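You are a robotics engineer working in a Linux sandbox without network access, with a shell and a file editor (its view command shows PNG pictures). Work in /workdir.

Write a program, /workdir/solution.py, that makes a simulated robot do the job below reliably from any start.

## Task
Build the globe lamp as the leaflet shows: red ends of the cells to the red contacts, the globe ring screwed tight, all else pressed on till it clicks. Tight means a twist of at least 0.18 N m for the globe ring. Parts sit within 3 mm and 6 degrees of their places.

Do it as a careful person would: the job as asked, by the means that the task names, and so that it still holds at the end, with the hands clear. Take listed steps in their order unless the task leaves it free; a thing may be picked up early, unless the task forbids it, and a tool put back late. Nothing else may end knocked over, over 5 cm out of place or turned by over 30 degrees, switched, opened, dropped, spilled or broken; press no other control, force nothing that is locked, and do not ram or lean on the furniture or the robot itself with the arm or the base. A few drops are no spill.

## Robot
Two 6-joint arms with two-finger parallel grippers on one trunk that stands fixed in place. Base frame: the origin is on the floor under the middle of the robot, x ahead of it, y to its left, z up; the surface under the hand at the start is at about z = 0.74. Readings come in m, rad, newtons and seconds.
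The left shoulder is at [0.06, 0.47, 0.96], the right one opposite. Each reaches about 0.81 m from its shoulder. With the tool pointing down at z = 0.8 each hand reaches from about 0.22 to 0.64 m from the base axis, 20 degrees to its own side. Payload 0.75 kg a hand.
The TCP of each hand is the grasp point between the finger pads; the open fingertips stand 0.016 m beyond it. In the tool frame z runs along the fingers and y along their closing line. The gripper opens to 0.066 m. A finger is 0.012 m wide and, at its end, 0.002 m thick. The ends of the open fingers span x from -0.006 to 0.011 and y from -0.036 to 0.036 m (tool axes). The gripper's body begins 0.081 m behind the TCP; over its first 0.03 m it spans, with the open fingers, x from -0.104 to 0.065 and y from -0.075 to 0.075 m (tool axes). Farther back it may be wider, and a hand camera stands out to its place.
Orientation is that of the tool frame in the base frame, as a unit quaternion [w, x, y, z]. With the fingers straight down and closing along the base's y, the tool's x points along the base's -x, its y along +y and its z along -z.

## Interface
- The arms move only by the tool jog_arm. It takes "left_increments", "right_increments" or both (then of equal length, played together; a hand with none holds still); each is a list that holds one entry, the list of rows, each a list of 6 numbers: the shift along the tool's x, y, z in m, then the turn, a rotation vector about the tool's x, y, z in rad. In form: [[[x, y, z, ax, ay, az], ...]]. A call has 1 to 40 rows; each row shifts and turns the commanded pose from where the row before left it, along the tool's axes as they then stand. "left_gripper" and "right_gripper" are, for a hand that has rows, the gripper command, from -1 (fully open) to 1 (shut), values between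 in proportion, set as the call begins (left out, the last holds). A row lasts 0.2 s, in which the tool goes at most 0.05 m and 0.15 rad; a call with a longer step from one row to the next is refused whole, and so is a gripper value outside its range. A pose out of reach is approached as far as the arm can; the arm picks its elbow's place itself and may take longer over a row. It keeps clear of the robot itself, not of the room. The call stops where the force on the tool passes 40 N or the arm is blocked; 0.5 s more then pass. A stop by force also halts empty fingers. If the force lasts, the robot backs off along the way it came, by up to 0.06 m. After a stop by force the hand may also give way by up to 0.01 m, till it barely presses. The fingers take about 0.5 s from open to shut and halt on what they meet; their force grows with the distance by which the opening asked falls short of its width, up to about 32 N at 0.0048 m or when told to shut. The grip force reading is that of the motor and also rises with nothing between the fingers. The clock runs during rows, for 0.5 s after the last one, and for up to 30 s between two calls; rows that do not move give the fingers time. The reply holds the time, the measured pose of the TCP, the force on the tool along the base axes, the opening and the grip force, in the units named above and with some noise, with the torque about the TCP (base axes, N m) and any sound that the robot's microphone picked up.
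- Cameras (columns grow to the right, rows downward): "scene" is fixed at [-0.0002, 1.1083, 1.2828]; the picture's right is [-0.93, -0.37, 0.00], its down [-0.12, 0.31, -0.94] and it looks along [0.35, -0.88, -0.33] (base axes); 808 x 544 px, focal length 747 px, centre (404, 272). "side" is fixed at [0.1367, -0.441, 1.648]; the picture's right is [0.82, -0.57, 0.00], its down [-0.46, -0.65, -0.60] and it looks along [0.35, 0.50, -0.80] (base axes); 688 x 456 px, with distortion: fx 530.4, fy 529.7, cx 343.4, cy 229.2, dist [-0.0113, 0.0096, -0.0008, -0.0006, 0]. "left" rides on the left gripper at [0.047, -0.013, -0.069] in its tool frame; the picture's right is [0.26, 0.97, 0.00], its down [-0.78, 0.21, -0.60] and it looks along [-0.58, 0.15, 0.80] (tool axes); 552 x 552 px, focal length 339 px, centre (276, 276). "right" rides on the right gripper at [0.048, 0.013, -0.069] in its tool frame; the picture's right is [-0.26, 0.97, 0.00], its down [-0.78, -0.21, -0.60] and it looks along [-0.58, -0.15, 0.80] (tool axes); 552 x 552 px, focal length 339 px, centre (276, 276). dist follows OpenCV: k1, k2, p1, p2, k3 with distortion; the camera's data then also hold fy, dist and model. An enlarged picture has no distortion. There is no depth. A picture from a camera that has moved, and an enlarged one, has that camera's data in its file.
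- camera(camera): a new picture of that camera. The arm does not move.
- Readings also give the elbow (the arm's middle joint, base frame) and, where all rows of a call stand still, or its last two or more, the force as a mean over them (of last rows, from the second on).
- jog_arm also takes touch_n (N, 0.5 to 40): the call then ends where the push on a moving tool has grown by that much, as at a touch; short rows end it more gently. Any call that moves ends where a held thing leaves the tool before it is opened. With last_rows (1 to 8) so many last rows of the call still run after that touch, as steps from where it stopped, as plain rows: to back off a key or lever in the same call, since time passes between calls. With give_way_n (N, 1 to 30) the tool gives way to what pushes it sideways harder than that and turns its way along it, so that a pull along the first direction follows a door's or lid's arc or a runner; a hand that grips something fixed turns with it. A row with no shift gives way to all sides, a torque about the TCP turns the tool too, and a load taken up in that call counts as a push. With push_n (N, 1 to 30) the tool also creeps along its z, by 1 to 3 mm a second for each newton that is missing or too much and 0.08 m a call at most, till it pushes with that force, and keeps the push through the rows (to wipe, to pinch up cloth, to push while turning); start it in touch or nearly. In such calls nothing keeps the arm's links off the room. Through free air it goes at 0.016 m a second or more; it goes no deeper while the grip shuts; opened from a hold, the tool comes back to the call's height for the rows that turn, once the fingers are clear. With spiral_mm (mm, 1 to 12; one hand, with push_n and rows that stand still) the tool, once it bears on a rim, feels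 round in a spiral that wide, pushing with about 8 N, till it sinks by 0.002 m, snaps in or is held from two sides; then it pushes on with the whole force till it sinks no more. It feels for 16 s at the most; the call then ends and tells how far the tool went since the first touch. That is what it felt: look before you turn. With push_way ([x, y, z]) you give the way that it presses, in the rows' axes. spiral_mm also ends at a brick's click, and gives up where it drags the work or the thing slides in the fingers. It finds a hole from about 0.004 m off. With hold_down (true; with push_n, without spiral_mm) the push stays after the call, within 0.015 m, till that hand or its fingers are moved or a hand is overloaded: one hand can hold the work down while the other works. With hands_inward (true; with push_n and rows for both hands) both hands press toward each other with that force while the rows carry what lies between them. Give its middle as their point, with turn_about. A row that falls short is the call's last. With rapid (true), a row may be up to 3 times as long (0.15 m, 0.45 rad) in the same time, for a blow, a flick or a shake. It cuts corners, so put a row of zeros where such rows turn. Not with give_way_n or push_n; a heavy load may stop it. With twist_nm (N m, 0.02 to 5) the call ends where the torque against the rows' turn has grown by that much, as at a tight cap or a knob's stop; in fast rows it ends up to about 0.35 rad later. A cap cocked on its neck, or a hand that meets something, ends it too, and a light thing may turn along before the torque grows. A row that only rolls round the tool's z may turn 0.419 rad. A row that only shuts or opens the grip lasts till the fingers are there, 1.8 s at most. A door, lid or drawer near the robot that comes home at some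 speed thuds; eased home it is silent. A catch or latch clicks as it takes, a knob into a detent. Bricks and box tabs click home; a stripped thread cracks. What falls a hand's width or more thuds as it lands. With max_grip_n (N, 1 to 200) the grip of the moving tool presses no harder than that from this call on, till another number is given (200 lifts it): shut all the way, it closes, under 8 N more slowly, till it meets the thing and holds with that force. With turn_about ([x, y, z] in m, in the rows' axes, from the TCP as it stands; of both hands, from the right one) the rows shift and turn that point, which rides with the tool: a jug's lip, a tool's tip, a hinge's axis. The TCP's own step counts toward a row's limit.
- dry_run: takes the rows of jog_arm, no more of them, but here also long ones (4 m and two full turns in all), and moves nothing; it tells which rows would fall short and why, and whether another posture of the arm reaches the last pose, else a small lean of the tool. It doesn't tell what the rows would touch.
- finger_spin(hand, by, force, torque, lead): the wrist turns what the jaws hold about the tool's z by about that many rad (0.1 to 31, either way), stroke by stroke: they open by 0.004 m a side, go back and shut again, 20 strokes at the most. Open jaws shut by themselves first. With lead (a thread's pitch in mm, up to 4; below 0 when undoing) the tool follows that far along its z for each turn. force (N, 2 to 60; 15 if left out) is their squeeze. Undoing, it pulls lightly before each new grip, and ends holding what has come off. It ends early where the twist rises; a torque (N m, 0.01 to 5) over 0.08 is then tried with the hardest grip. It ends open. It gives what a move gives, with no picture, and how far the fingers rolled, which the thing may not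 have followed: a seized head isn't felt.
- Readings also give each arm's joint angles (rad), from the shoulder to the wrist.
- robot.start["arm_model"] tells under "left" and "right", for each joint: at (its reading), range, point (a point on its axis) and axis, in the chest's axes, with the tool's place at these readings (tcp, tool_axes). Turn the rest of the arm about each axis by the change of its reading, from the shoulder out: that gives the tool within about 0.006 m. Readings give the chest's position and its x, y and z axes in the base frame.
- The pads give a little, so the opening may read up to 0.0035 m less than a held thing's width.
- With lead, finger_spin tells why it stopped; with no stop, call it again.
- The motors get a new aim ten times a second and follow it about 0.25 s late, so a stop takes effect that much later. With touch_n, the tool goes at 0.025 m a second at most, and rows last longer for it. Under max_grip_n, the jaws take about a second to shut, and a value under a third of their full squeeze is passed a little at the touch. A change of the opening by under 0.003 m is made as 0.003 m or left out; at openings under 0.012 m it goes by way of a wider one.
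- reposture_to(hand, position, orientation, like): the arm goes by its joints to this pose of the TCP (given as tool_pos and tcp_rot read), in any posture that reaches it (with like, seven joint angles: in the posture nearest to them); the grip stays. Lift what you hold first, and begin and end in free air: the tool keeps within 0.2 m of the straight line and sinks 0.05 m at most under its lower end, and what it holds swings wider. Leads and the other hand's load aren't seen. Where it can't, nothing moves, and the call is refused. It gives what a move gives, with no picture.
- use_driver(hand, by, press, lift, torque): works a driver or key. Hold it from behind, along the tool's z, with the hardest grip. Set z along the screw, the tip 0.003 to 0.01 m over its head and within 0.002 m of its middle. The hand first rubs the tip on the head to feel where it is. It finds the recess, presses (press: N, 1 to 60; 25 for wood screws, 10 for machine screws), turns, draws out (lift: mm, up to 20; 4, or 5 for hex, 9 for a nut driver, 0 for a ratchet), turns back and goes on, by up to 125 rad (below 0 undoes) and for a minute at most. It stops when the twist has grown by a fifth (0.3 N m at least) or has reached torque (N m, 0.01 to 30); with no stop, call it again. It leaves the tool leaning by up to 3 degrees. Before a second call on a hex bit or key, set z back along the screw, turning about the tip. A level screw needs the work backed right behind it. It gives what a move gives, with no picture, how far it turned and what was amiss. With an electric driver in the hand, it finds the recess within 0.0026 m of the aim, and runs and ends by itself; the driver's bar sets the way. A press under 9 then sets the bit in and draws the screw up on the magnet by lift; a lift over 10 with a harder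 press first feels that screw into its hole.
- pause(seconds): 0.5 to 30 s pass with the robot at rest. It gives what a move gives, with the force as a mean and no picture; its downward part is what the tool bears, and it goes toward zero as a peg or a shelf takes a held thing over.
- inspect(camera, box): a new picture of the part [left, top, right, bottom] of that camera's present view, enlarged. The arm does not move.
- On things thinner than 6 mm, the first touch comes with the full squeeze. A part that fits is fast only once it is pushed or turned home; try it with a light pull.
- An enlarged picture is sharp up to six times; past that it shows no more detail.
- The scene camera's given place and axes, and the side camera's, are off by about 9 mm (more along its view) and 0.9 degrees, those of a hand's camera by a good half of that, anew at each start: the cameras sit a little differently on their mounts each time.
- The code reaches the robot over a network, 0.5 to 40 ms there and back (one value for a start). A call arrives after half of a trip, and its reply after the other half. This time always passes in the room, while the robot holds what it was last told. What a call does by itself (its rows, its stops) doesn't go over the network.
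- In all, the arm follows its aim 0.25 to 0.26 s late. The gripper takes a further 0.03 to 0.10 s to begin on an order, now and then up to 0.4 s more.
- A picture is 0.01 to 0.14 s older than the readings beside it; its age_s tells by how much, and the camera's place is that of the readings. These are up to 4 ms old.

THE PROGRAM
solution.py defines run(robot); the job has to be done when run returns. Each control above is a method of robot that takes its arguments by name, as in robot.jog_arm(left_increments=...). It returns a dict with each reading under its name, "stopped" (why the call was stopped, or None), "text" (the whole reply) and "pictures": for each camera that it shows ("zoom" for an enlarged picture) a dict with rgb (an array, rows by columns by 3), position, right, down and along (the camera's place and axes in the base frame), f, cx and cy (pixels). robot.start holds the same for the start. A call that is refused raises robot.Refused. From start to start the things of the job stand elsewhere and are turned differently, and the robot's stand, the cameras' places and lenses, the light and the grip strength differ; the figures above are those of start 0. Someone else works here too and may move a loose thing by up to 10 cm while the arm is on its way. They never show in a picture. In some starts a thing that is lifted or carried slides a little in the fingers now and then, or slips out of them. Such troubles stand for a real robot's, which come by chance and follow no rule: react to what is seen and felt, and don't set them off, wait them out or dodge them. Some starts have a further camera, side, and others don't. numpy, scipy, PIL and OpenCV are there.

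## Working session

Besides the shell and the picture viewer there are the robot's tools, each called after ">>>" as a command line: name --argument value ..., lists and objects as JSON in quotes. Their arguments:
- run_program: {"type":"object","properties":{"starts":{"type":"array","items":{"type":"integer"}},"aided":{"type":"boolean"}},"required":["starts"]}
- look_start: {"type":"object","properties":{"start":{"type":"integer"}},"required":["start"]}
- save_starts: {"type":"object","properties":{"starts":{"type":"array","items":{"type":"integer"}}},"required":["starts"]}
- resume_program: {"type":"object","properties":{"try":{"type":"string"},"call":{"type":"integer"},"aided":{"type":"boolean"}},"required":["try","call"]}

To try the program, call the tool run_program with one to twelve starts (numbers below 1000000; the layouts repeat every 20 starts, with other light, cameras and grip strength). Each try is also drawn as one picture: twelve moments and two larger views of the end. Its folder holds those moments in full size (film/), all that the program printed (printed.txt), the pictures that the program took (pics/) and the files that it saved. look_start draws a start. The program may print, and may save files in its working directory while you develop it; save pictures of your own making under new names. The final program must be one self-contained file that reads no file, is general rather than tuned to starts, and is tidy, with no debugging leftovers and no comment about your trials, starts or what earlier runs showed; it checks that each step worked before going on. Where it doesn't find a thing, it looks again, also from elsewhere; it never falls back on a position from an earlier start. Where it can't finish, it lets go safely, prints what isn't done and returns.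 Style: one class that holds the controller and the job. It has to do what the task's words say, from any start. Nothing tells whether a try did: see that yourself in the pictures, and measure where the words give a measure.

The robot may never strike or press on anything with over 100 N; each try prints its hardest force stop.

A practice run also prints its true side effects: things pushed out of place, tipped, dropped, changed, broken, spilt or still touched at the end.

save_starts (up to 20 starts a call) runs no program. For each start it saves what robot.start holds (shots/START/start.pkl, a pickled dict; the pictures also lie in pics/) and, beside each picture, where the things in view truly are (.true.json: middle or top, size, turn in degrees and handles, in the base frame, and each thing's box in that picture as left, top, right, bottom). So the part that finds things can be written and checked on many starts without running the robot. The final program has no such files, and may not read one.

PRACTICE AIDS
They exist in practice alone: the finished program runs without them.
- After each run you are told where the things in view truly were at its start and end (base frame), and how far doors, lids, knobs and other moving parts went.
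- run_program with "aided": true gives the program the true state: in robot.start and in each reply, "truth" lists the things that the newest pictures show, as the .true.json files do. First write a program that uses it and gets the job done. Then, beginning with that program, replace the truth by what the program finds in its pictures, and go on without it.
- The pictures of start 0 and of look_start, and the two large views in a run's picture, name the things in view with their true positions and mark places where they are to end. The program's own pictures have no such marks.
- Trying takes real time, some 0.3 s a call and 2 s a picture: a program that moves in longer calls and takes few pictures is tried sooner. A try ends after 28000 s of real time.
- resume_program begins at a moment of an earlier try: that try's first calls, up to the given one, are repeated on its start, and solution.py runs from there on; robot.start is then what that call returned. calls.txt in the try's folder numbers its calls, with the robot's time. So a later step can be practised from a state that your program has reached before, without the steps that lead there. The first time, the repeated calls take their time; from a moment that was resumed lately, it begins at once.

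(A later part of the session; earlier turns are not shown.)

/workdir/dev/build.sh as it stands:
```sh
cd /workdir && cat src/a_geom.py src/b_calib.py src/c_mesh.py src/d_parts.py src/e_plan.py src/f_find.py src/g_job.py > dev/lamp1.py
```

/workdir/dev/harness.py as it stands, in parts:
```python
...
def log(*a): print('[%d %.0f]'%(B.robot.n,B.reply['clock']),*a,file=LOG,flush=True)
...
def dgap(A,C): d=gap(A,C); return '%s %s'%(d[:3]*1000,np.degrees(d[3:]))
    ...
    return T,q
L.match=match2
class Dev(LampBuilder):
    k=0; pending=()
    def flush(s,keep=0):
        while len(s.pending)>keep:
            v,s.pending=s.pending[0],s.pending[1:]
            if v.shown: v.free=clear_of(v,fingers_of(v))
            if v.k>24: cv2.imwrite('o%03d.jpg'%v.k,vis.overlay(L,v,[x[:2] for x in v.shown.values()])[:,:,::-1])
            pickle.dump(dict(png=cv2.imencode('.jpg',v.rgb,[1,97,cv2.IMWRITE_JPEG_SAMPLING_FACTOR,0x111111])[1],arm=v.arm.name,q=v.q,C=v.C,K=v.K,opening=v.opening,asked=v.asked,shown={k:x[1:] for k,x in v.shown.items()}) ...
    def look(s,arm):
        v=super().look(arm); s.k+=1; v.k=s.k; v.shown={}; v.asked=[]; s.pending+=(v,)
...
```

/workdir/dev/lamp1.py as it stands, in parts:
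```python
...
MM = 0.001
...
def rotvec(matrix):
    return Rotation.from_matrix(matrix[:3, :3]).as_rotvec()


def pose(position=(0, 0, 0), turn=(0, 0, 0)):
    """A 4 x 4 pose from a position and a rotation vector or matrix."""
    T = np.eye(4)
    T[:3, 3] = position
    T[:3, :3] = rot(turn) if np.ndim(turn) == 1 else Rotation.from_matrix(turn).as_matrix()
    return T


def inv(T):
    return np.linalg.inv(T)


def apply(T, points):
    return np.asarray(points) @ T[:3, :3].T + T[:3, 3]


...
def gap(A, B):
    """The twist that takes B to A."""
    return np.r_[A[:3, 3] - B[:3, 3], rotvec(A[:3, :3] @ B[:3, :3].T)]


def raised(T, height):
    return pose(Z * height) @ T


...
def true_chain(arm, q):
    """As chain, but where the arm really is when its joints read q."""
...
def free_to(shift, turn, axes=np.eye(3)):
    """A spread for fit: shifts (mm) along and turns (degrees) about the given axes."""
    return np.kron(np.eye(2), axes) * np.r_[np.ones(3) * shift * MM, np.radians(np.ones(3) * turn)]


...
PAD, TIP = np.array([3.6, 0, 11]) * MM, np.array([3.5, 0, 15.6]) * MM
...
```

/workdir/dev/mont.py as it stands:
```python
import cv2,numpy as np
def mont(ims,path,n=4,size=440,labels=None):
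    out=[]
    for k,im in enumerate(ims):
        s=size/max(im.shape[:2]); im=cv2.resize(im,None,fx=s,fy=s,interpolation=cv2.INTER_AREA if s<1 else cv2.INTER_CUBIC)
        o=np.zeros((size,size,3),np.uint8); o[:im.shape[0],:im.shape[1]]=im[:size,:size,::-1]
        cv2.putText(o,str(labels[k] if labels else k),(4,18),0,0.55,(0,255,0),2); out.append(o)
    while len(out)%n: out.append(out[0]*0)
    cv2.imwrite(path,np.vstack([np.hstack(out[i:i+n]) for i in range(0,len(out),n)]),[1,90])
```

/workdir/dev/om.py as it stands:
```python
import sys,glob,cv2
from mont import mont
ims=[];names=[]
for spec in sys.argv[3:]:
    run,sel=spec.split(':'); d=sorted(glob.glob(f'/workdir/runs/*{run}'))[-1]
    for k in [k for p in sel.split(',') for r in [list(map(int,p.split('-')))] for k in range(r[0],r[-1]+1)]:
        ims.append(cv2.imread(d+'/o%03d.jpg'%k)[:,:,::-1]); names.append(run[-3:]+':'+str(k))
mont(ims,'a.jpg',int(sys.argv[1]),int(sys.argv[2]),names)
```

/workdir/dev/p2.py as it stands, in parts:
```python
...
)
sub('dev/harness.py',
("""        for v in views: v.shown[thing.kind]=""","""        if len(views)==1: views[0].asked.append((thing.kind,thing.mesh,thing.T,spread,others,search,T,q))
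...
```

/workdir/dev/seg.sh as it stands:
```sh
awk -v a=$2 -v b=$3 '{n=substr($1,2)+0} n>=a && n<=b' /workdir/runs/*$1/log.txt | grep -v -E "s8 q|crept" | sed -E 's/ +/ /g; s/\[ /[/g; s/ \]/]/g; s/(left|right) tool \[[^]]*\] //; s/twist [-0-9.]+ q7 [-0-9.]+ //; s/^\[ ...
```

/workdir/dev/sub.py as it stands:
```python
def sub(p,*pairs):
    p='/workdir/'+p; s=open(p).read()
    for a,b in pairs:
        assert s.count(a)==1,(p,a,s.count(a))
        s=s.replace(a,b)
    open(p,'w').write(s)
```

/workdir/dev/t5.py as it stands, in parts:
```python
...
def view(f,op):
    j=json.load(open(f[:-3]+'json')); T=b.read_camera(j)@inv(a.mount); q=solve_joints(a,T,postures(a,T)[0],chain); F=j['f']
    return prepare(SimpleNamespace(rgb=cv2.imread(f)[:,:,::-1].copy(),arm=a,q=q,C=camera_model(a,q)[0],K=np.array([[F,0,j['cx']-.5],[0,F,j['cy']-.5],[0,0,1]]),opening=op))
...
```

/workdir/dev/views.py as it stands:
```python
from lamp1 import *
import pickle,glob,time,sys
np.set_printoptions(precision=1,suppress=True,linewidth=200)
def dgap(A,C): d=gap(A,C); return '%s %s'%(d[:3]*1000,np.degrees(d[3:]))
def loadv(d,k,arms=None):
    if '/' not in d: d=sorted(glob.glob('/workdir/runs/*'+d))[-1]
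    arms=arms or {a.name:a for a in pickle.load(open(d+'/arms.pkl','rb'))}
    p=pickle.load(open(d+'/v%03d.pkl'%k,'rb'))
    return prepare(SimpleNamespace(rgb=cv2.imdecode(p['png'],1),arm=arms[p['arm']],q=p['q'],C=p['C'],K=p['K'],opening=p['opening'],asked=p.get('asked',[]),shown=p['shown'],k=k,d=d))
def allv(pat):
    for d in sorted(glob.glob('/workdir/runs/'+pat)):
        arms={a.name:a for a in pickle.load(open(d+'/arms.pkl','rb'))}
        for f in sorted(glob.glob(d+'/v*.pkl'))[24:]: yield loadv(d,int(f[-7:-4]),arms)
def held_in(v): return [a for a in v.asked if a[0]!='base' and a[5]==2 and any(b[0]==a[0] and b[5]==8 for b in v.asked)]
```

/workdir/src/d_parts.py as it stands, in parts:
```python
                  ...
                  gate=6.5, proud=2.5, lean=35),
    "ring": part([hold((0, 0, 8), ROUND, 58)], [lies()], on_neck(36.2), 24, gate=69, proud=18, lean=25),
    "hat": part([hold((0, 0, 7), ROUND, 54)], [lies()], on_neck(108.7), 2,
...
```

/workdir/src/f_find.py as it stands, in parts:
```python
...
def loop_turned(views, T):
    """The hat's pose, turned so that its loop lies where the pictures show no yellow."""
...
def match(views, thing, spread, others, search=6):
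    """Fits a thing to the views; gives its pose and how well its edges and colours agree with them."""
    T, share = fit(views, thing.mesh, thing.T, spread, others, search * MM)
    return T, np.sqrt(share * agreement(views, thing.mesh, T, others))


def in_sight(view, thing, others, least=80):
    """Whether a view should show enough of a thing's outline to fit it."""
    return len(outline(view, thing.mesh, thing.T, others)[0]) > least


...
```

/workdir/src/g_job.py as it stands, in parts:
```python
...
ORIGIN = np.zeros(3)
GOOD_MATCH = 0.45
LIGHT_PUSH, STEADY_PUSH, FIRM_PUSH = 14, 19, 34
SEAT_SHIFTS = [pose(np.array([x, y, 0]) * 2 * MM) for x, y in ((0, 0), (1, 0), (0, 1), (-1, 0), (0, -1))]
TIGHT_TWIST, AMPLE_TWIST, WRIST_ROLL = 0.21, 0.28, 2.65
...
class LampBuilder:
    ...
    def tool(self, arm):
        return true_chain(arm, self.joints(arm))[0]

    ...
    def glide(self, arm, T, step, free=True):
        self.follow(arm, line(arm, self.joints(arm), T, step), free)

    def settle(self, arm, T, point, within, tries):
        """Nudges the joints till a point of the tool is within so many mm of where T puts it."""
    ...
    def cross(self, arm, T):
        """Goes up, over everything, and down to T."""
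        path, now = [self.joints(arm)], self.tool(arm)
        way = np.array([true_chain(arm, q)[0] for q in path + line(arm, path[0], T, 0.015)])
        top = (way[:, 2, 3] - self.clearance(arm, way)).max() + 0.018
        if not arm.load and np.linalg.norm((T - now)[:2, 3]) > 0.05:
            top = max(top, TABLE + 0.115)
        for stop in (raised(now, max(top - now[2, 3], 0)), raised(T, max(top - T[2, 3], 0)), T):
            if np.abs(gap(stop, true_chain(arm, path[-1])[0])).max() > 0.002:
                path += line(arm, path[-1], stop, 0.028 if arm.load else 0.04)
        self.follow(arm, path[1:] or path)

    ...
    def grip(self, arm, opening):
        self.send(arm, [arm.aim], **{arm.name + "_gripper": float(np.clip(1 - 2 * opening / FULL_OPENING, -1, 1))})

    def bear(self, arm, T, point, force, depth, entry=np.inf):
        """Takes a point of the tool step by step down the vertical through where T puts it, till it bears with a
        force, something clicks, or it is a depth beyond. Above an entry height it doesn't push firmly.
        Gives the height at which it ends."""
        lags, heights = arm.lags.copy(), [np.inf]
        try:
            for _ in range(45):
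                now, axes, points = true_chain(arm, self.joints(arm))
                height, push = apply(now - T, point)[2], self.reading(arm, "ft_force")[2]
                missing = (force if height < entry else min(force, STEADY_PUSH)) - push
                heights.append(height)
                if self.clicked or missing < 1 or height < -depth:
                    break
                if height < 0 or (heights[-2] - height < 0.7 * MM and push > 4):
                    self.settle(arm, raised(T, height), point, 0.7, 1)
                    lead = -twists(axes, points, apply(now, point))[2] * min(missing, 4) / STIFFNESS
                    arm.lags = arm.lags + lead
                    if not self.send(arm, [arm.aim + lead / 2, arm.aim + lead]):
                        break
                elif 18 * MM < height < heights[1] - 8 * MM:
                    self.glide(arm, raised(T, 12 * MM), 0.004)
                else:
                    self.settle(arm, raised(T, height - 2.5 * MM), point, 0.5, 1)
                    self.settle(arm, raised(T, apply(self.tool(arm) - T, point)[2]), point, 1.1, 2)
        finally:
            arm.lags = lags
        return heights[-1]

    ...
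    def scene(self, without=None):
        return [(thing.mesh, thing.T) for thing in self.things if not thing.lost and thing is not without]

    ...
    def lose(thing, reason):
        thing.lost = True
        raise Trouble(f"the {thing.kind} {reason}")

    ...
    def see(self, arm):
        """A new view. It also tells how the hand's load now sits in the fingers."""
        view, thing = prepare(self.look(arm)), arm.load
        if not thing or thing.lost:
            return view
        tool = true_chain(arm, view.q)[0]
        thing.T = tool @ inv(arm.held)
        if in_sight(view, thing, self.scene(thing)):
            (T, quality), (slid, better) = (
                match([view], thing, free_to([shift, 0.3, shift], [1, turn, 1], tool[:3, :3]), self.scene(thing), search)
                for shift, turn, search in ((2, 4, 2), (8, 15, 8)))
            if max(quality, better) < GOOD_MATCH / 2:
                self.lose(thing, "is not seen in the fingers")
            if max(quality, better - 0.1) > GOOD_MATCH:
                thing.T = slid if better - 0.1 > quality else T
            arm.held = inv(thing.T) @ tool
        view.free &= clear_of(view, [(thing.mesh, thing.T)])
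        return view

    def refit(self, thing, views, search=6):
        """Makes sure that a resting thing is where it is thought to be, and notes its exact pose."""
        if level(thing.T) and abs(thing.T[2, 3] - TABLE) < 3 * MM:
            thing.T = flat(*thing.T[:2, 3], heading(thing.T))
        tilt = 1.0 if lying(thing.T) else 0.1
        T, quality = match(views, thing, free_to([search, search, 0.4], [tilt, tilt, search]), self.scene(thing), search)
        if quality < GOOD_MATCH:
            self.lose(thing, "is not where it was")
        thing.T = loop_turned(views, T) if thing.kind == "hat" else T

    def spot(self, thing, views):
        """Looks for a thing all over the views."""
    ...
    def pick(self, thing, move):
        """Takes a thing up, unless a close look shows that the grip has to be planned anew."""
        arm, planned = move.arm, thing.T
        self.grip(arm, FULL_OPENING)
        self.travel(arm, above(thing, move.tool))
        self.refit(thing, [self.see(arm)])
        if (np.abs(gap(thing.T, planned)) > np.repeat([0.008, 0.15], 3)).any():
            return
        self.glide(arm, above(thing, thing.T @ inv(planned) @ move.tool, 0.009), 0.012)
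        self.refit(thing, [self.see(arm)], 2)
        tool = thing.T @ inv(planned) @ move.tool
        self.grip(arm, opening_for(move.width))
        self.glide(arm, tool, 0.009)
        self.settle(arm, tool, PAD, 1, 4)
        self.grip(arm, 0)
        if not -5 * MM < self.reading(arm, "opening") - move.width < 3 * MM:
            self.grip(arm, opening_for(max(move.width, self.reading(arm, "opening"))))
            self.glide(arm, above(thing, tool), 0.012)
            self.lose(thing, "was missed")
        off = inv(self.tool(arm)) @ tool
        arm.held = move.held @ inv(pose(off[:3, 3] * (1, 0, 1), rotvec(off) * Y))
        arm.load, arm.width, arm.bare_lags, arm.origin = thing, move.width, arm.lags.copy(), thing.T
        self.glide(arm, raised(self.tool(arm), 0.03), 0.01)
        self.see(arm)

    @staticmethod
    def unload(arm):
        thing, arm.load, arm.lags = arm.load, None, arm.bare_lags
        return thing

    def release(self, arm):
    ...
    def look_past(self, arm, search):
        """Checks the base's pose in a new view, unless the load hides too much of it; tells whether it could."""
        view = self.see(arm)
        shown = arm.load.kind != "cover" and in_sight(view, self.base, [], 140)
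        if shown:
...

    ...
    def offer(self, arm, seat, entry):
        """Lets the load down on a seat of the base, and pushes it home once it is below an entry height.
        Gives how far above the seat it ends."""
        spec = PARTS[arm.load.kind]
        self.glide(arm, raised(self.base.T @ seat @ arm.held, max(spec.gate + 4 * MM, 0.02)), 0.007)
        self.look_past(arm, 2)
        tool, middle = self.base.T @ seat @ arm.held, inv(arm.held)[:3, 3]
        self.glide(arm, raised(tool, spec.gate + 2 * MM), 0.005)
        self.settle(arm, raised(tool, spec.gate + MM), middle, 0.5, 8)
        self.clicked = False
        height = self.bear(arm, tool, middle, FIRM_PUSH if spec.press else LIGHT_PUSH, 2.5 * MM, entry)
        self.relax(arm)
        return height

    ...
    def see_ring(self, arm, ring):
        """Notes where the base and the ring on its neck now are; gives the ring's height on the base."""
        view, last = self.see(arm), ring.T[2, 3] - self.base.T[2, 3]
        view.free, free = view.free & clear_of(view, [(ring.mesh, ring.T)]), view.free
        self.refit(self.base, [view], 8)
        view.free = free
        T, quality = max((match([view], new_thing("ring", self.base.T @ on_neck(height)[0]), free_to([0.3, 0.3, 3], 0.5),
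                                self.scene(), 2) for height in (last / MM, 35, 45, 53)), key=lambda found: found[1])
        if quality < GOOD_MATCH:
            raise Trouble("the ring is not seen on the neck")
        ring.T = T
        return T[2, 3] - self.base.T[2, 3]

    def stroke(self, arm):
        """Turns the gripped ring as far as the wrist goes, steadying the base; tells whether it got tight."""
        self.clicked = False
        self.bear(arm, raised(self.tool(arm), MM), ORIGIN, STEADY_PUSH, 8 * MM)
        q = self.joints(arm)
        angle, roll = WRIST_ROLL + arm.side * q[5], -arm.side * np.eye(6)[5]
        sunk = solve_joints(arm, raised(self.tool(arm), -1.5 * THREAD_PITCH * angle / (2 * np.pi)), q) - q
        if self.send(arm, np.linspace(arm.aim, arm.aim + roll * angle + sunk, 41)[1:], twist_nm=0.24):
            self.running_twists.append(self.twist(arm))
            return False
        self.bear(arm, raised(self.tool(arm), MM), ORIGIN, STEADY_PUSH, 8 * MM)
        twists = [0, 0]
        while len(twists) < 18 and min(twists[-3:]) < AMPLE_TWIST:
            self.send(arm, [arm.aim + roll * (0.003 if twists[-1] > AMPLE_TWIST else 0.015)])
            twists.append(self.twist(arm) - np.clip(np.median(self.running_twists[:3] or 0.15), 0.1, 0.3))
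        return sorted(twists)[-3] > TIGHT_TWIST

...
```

View /workdir/dev/a.jpg

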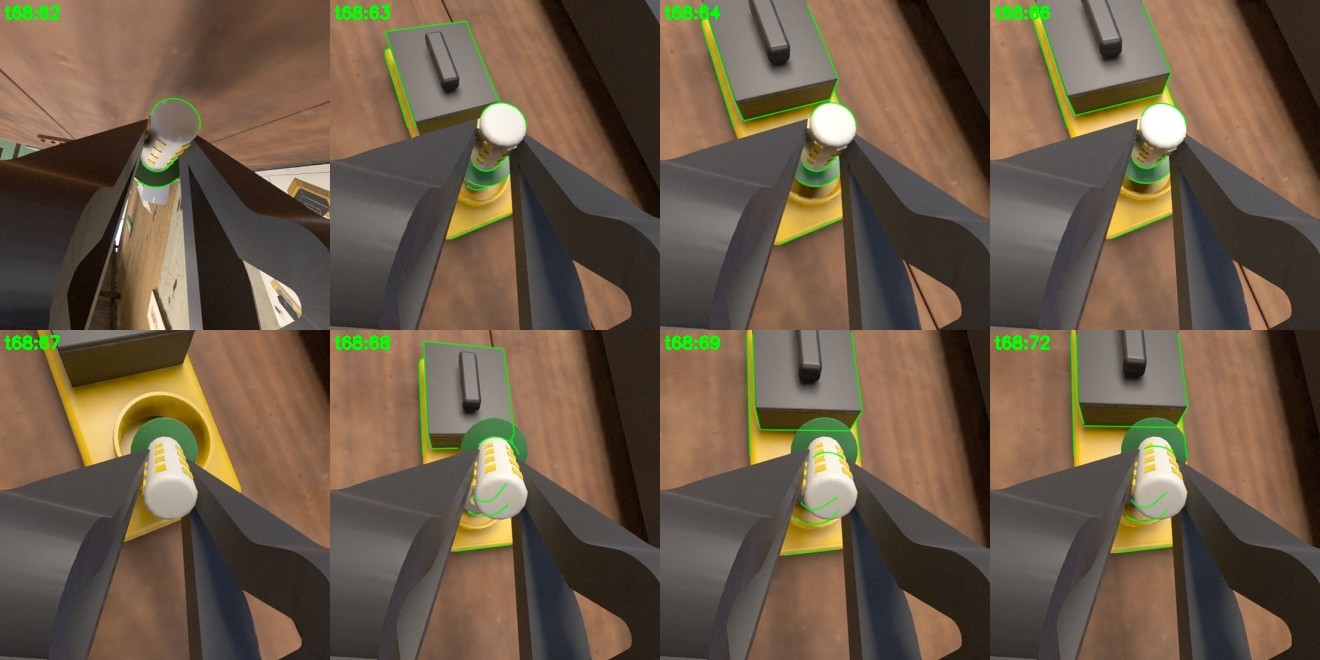

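```bash
cd /workdir/dev; sh seg.sh 034_start61 283 360 | cut -c1-105 | awk '$2!="."||($1>=288&&$1<=302)' | head -42; python3 - <<'E'
import glob,re,numpy as np,collections
np.set_printoptions(precision=2,suppress=True,linewidth=220)
vec=lambda l:[np.array(x.split(),float) for x in re.findall(r'\[([-\d. ]+)\]',l)]
Q=collections.defaultdict(list)
for f in sorted(glob.glob('../runs/03[134]*/log.txt')):
    on=False; seq=[]
    for l in open(f):
        if 'INSERT' in l: on='stick' in l
        if on and ' bear ' in l: seq=[]
        if on and ' . ' in l and 'twist' in l: v=vec(l); seq.append('%.1f/%.0f'%(v[-2][2],v[2][2]))
        if on and 'clicked' in l: print(f[12:19],' '.join(s for s in seq if int(s.split('/')[1])>9)); on=False
        if ' s8 ' in l and 'match' in l and l.split('match')[1].split()[0] in prev and ' s2 ' in prev: Q[l.split('match')[1].split()[0]].append(max(float(x.split(' q ')[1][:4]) for x in(l,prev)))
        prev=l
for k,v in Q.items(): print(k,np.sort(v)[:14])
E
```

```text
283 match ring pic [66] s2 q 0.92 col 0.87 [-0.6 -0.2 0.1] [-0.1 0.2 0.]
283 match base pic [66] s6 q 0.83 col 0.89 [-0.1 0.1 -0.5] [-0.1 -0. 0.2]
286 match ring pic [67] s2 q 0.91 col 0.91 [0. -0. -0.1] [-0. -0.1 -0.2]
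286 match base pic [67] s2 q 0.79 col 0.88 [-0. 0.1 -0.4] [-0. -0. 0.1]
293 settle 6 [-0.4 0.5 0.1] [-0.2 0. -0.3]
293 bear 14 F [-3.8 4.4 2.3] open 57.0 [-0.4 0.5 70.1] [-0.2 0. -0.3]
294 . F [-3.6 4.7 8.6] open 57.0 [-1.3 0.9 66.8] [0.2 0.4 -0.1]
295 . F [1. 2. 7.9] open 57.0 [0.4 -1.3 66.2] [-0.5 -0. -0.1]
296 . F [5.2 -6.5 4.3] open 57.0 [0.1 -0.9 66.4] [-0.5 0.3 0.2]
297 . F [-8.8 5.7 5.3] open 57.0 [-1. 0.9 66.7] [-0. 0.6 -0.1]
298 . F [-4.3 3.6 7.] open 57.0 [-0.5 0.1 66.5] [-0.3 0.4 0.]
299 . F [-3.8 -0.4 15.6] open 57.0 [0.8 -0.6 66.3] [-0.5 0.1 -0.3]
300 OFFER 66.3 
302 match ring pic [68] s2 q 0.92 col 0.92 [0.2 -0. 0.1] [0.1 -1.4 0.1]
302 match base pic [68] s2 q 0.83 col 0.89 [0.2 -0.1 -0.5] [-0. 0. -0.1]
306 settle 3 [0. -0.2 1.] [0.3 0.1 -0.4]
306 bear 14 F [-6.7 5.2 5.9] open 56.7 [-1. -1.9 71.] [0.3 0.1 -0.4]
309 OFFER 69.6 
311 match ring pic [69] s2 q 0.91 col 0.88 [-0.9 -0.2 -3.3] [0.7 -1.5 -0.]
311 match base pic [69] s2 q 0.82 col 0.88 [-0.1 0.1 -0.3] [-0. 0. -0.]
315 settle 3 [0.1 -0.5 1.4] [0.1 0. -0.3]
315 bear 14 F [2.8 -1.9 -7.5] open 56.7 [1.8 -1.5 71.4] [0.1 0. -0.3]
324 OFFER 31.5 
326 match ring pic [70] s2 q 0.33 col 0.46 [-0.5 0.4 1.6] [-0.5 1.2 -0.1]
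326 match base pic [70] s2 q 0.60 col 0.75 [0. -0.4 -0.] [0. 0. -0.2]
332 settle 5 [0.5 -0.1 -0.2] [-0.4 -0.4 0.2]
332 bear 14 F [4.8 -6. -6.1] open 56.7 [1.5 1.7 69.8] [-0.4 -0.4 0.2]
343 OFFER 11.1 
348 ========== tighten () checkpoint 348
351 match ring pic [72] s2 q 0.28 col 0.47 [0. -0.1 -2.2] [0.2 0.1 -0.]
351 match ring pic [72] s2 q 0.27 col 0.48 [0.1 -0.2 -2.8] [0.2 0.1 -0.]
351 match ring pic [72] s2 q 0.28 col 0.47 [0.3 -0.4 -7.6] [0.5 0.4 -0.]
351 match ring pic [72] s2 q 0.22 col 0.42 [-0.3 -0.1 2.1] [0.1 -0. -0.]
351 SAY Trouble: the ring is not seen on the neck
354 match ring pic [73] s2 q 0.63 col 0.61 [-1.1 -0.1 8.2] [0.9 0. -0.]
354 match ring pic [73] s2 q 0.63 col 0.61 [-1.1 -0.1 7.2] [0.8 0. -0.1]
354 match ring pic [73] s2 q 0.63 col 0.60 [-0.9 -0.1 -1.4] [1. 0.2 -0.]
354 match ring pic [73] s2 q 0.62 col 0.60 [-0.8 -0.1 -8.6] [1.1 0.2 -0.]
354 ring height 42.2 base [309.1 74.1 -0.2] tilt 0.0 yaw -120.8
356 match ring pic [74] s2 q 0.23 col 0.39 [-0.2 -0.1 -0.7] [0. -0.2 -0.]
356 match ring pic [74] s2 q 0.24 col 0.42 [-0.4 -0.1 4.9] [0. -0.3 0.]
356 match ring pic [74] s2 q 0.23 col 0.39 [-0.1 -0.2 -2.9] [0.1 -0.1 -0.]
start34 3.4/13 3.3/15 1.0/17
start43 3.2/13 1.3/16 1.4/19 -0.7/19
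start44 1.9/14 1.8/16 1.9/17 -0.7/16
start45 3.0/10 2.5/11 2.5/12 1.7/14 1.5/15 0.6/18 -1.8/20
start46 2.2/13 1.1/18 1.2/18 -0.9/23
start47 2.3/12 2.0/14 1.2/13
start49 3.4/11 3.1/14 0.3/19
start53 3.1/10 3.0/14 2.8/17 -0.1/16 -2.0/21
start58 2.8/11 1.7/16 0.6/18 -1.1/21
start59 3.0/14 3.0/16 2.8/17 1.0/21 0.7/27 -0.3/26 -1.4/24
start57 3.9/15 3.6/16 3.5/14 1.0/17
start61 4.5/14 4.3/17 4.3/18 4.1/18 2.3/19
start62 3.3/13 2.4/18 -0.0/19
start68 5.7/10 3.4/15 2.6/20 2.6/18 1.9/13 0.3/15
start70 2.8/13 2.2/20 2.2/18 2.2/17 2.2/16 -0.2/20
base [0.63 0.65 0.76 0.77 0.78 0.78 0.79 0.79 0.8  0.8  0.8  0.8  0.81 0.81]
cell [0.73 0.73 0.75 0.75 0.76 0.76 0.77 0.77 0.77 0.78 0.78 0.78 0.78 0.78]
cover [0.71 0.73 0.77 0.83 0.84 0.85 0.85 0.85 0.85 0.87 0.87 0.88 0.88 0.88]
stick [0.33 0.33 0.34 0.34 0.36 0.4  0.4  0.4  0.53 0.54 0.56 0.57 0.58 0.59]
globe [0.86 0.87 0.87 0.88 0.89 0.91 0.91 0.92 0.93 0.94 0.94 0.94 0.94 0.95]
ring [0.33 0.67 0.68 0.7  0.72 0.72 0.74 0.75 0.75 0.76 0.76 0.78 0.78 0.78]
hat [0.68 0.7  0.78 0.79 0.8  0.81 0.82 0.83 0.84 0.84 0.85 0.85 0.86 0.86]
```

```bash
cd /workdir/dev; sh seg.sh 034_start61 316 324 | cut -c1-105; python3 om.py 4 330 034_start61:67 034_start61:69-70 034_start61:72;  python3 - <<'E'
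import glob,re,numpy as np,collections
vec=lambda l:[np.array(x.split(),float) for x in re.findall(r'\[([-\d. ]+)\]',l)]
for f in sorted(glob.glob('../runs/03[1234]*/log.txt')+glob.glob('../runs/029*/log.txt')):
    on=False; o=''
    for l in open(f):
        if 'INSERT' in l or '=====' in l: on='INSERT ring' in l; o+=' lean'+l.split('lean')[1].split()[0] if on else ''; aft=False
        if on and 'OFFER' in l: o+=' H'+l.split('OFFER')[1].strip(); aft=True
        if on and aft and 'match ring' in l and ' s2 ' in l: o+='/t%.0f'%np.hypot(*vec(l)[-1][:2]); aft=False
    if o: print(f[17:19]+o,end=';  ')
E
```

```text
316 . F [-1.1 0.8 3.7] open 56.7 [3.1 -0.9 69.9] [0.2 -0.2 -0.3]
317 . F [0.7 -1.7 4.4] open 56.7 [1.7 -1. 68.3] [0.1 0.4 0.2]
318 . F [6.8 -6.7 -6.7] open 56.7 [1.4 -0.1 69.9] [0.1 0.5 0.2]
319 . F [-1.2 2.4 3.7] open 56.7 [1.2 -2.3 65.6] [0.1 0.3 0.2]
320 . F [-1.7 1.5 3.6] open 56.7 [1.7 -1.1 64.4] [0.3 0. -0.2]
321 . F [-3.4 2.4 4.4] open 56.7 [2.6 0.2 60.1] [0.8 -0.1 -0.3]
322 . F [-3.2 2.6 3.4] open 56.7 [1.7 -1.2 60.7] [0.6 0.2 0.1]
323 . F [-2.5 5.7 31.] open 56.7 [-0.1 -3.2 31.5] [-0.6 0.5 0.1]
324 OFFER 31.5 
35 lean23 H-0.1/t3;  36 lean7 H-0.6/t2;  40 lean25 H0.5/t1;  34 lean8 H-0.3/t1;  43 lean6 H-0.5/t3;  44 lean7 H0.6/t1;  45 lean7 H0.4/t1;  46 lean8 H-0.0/t2;  33 lean7 H0.3/t2;  47 lean24 H-0.5;  49 lean7 H0.4/t2;  53 lean8 H-0.1/t2;  58 lean24 H10.3/t7 H16.6/t10 H68.9/t3 H67.0/t3 H67.6/t1 H71.4/t0 lean24 H0.1/t1;  59 lean24 H-1.7/t1;  57 lean8 H-0.5/t1;  61 lean24 H66.3/t1 H69.6/t2 H31.5/t1 H11.1;  62 lean8 H0.3/t1;  68 lean8 H0.0/t2;  70 lean7 H-0.0/t2;  
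```

View /workdir/dev/a.jpg

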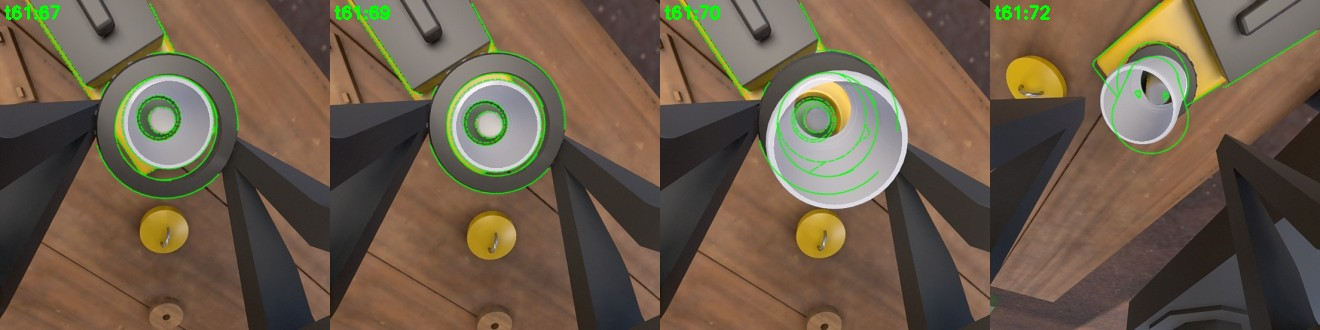

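```bash
cd /workdir/dev; python3 - <<'E'
from sub import sub
sub('src/d_parts.py',('gate=69, proud=18, lean=25','gate=69, proud=60, lean=12'))
sub('src/f_find.py',('''def in_sight(''','''def match_held(view, thing, tool, others):
    """Fits a thing in the fingers. It is taken to have slid or swung there only if that fits clearly better."""
    T, quality = match([view], thing, free_to([2, 0.3, 2], [1, 4, 1], tool[:3, :3]), others, 2)
    found = [(quality + 0.1, T, quality)]
    for swing in (0,) if quality > 0.65 else (0, -0.4, 0.4, -0.8, 0.8, -1.2, 1.2):
        swung = SimpleNamespace(mesh=thing.mesh, T=tool @ pose(PAD, Y * swing) @ inv(tool @ pose(PAD)) @ thing.T)
        T, quality = match([view], swung, free_to([8, 0.3, 8], [1, 15, 1], tool[:3, :3]), others, 8)
        found.append((quality - 0.05 * bool(swing), T, quality))
    return max(found, key=lambda entry: entry[0])[1:]


def in_sight('''))
sub('src/g_job.py',('''            (T, quality), (slid, better) = (
                match([view], thing, free_to([shift, 0.3, shift], [1, turn, 1], tool[:3, :3]), self.scene(thing), search)
                for shift, turn, search in ((2, 4, 2), (8, 15, 8)))
            if max(quality, better) < GOOD_MATCH / 2:
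                self.lose(thing, "is not seen in the fingers")
            if max(quality, better - 0.1) > GOOD_MATCH:
                thing.T = slid if better - 0.1 > quality else T
            arm.held = inv(thing.T) @ tool
''','''            T, quality = match_held(view, thing, tool, self.scene(thing))
            if quality < 0.8 * GOOD_MATCH:
                self.lose(thing, "is not seen in the fingers")
            thing.T, arm.held = T, inv(T) @ tool
'''),('''np.array([x, y, 0]) * 2 * MM) for x, y in ((0, 0), (1, 0)''','''np.array([x, y, 0]) * 1.6 * MM) for x, y in ((0, 0), (0, 0), (1, 0)'''),
('''                elif 18 * MM < height < heights[1] - 8 * MM:
                    self.glide(arm, raised(T, 12 * MM), 0.004)''','''                elif 18 * MM < height < heights[1] - 8 * MM:
                    self.glide(arm, raised(T, height - 10 * MM), 0.004)'''),
('''.max() + 0.018
''','''.max() + (0.06 if arm.load is self.base else 0.018)
'''),('''        self.settle(arm, tool, PAD, 1, 4)
        self.grip(arm, 0)
''','''        self.settle(arm, tool, PAD, 1, 8)
        self.grip(arm, 0)
'''),('''        arm.held = move.held @ inv(pose(off[:3, 3] * (1, 0, 1), rotvec(off) * Y))
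''','''        arm.held = arm.first_held = move.held @ inv(pose(off[:3, 3] * (1, 0, 1), rotvec(off) * Y))
'''),('''        self.glide(arm, raised(self.tool(arm), 0.03), 0.01)
        self.see(arm)
''','''        self.glide(arm, raised(self.tool(arm), 0.03), 0.01)
        self.see(arm)
        self.check_grip(arm)

    def check_grip(self, arm):
        if np.linalg.norm(apply(arm.held - arm.first_held, PAD)) > 4 * MM:
            self.lose(arm.load, "has slid in the fingers")
'''),('''        self.look_past(arm, 2)
''','''        self.look_past(arm, 2)
        self.check_grip(arm)
'''),('''        thing.T = loop_turned(views, T) if thing.kind == "hat" else T

    def spot''','''        thing.T, thing.lost = loop_turned(views, T) if thing.kind == "hat" else T, False

    def spot'''),('(last / MM, 35, 45, 53)','(last / MM, 35, 50, 65, 80)'),
('''        self.bear(arm, raised(self.tool(arm), MM), ORIGIN, STEADY_PUSH, 8 * MM)
        q = ''','''        self.bear(arm, raised(self.tool(arm), MM), ORIGIN, STEADY_PUSH, 20 * MM)
        q = '''))
sub('dev/harness.py',('''L.match=match2
''','''L.match=match2
def held2(view,thing,tool,others):
    L.match=match
    try: T,q=match_held(view,thing,tool,others)
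    finally: L.match=match2
    log('     held',thing.kind,'pic [%d] q %.2f'%(view.k,q),dgap(T,thing.T),'slid %.1f'%(1000*np.linalg.norm(apply(inv(T)@tool-view.arm.first_held,PAD))))
    view.asked.append(('held',thing.kind,thing.mesh,thing.T,tool,others,T,q)); view.shown[thing.kind]=(thing.mesh,T,q)
    return T,q
L.match_held=held2
'''))
E
sh build.sh; cat > t22.py <<'E'
from views import *
import collections
R=collections.defaultdict(list)
for v in allv(sys.argv[1]):
    for kind,mesh,T0,spread,others,search,T1,q1 in [a for a in v.asked if a[5]==2 and any(b[0]==a[0] and b[5]==8 for b in v.asked)]:
        th=SimpleNamespace(kind=kind,mesh=mesh,T=T0); tool=true_chain(v.arm,v.q)[0]
        if not in_sight(v,th,others): print(v.d[-7:],v.k,kind,'hidden'); continue
        T,q=match_held(v,th,tool,others); s=1000*np.linalg.norm(apply(inv(T)@tool-inv(T0)@tool,PAD)); R[kind].append(s)
        if q<0.55 or s>2.5 or abs(gap(T,T0)[3:]).max()>0.08: print(v.d[-7:],v.k,kind,'q %.2f slid %.1f'%(q,s),dgap(T,T0))
print({k:(len(x),np.percentile(x,90).round(1).item()) for k,x in R.items()})
E
(python3 t22.py '034*' > o1.txt & python3 t22.py '033*' > o2.txt; wait); cat o1.txt o2.txt
```

```text
start61 69 ring q 0.91 slid 3.4 [-0.9 -0.2 -3.2] [ 0.7 -1.5  0. ]
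start61 70 ring q 0.32 slid 1.8 [-0.5  0.4  1.7] [-0.7  1.1 -0.3]
start68 28 base q 0.83 slid 11.3 [  2.7   0.5 -11.8] [ 0.7 -0.   2.9]
start68 55 cover q 0.95 slid 9.3 [-0.  -0.1 -9.3] [-0.7  0.6 -0.4]
start68 63 stick q 0.79 slid 4.2 [-0.7 -0.9 -4.1] [-0.4  0.5 -0.1]
start68 68 stick q 0.89 slid 12.6 [ -2.5 -12.2  18.2] [-40.5  10.4   0.2]
start68 69 stick q 0.89 slid 11.6 [ -2.8 -12.9  17.4] [-41.8   9.8   0.6]
start68 70 stick q 0.87 slid 11.4 [ -3.7 -13.   16.9] [-41.3  11.5  -0.6]
start68 71 stick q 0.90 slid 12.6 [ -2.9 -12.1  18.2] [-40.3  11.1  -0.2]
start68 72 stick q 0.88 slid 11.7 [ -2.7 -12.8  17.5] [-41.6  10.1   0.6]
start68 74 stick q 0.88 slid 12.2 [ -2.9 -12.3  17.9] [-40.9  10.4   0.3]
start68 75 stick q 0.89 slid 11.6 [ -2.8 -12.9  17.4] [-41.7  10.    0.6]
start68 76 stick q 0.83 slid 11.5 [ -3.  -12.7  17.3] [-41.7  10.1   0.1]
start78 31 base q 0.83 slid 13.9 [ -1.3   1.4 -12.6] [-0.5 -1.8 -1.5]
start78 32 base q 0.90 slid 1.9 [  1.3   9.8 -10.5] [12.6 -2.  -0.9]
{'base': (12, 10.3), 'cell': (30, 0.7), 'cover': (26, 1.0), 'stick': (32, 11.7), 'globe': (20, 0.6), 'ring': (26, 1.9), 'hat': (16, 1.2)}
start47 52 stick q 0.53 slid 0.6 [-0.1 -0.1 -0.1] [-1.2 -0.7 -0. ]
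start47 55 stick q 0.89 slid 2.6 [ 0.4 -0.1 -2.4] [ 0.9  1.1 -0.1]
start49 39 cell q 0.89 slid 2.0 [-0.5  0.5  1.8] [ 4.6 -0.5  1.3]
start58 77 ring q 0.72 slid 1.1 [-0.7  1.2  1.2] [5.9 3.8 0.2]
start58 78 ring q 0.95 slid 1.2 [-1.2  1.8  0.9] [ 9.3  4.5 -0.1]
start59 57 stick q 0.84 slid 2.7 [1.4 0.7 0.7] [ 1.3 -2.9 -0.1]
start59 72 ring q 0.69 slid 3.3 [-0.6 -0.7 -3. ] [ 2.7 -1.6  0.1]
start59 73 ring q 0.77 slid 3.3 [0.8 1.  3. ] [-1.1 -0.   0.2]
{'base': (12, 1.2), 'cell': (36, 0.9), 'cover': (30, 0.5), 'stick': (29, 1.5), 'globe': (20, 0.6), 'ring': (29, 1.9), 'hat': (15, 1.1)}
```

```bash
cd /workdir; ls; ls runs | tail -20; wc -l src/*.py dev/lamp1.py; cat dev/build.sh; cat solution.py
```

```text
dev
pics
runs
shots
solution.py
src
start0
030_start42
031_start34
031_start43
031_start44
031_start45
031_start46
031_start47
032_start33
033_start47
033_start49
033_start53
033_start57
033_start58
033_start59
034_start57
034_start61
034_start62
034_start68
034_start70
034_start78
   210 src/a_geom.py
   169 src/b_calib.py
   236 src/c_mesh.py
    96 src/d_parts.py
   321 src/e_plan.py
   158 src/f_find.py
   611 src/g_job.py
    96 src/t_ctl0.py
   173 src/t_ctl1.py
  1801 dev/lamp1.py
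  3871 total
cd /workdir && cat src/a_geom.py src/b_calib.py src/c_mesh.py src/d_parts.py src/e_plan.py src/f_find.py src/g_job.py > dev/lamp1.py
import sys; sys.path.insert(0,'/workdir/dev')
import harness
def run(robot): harness.run(robot)
```

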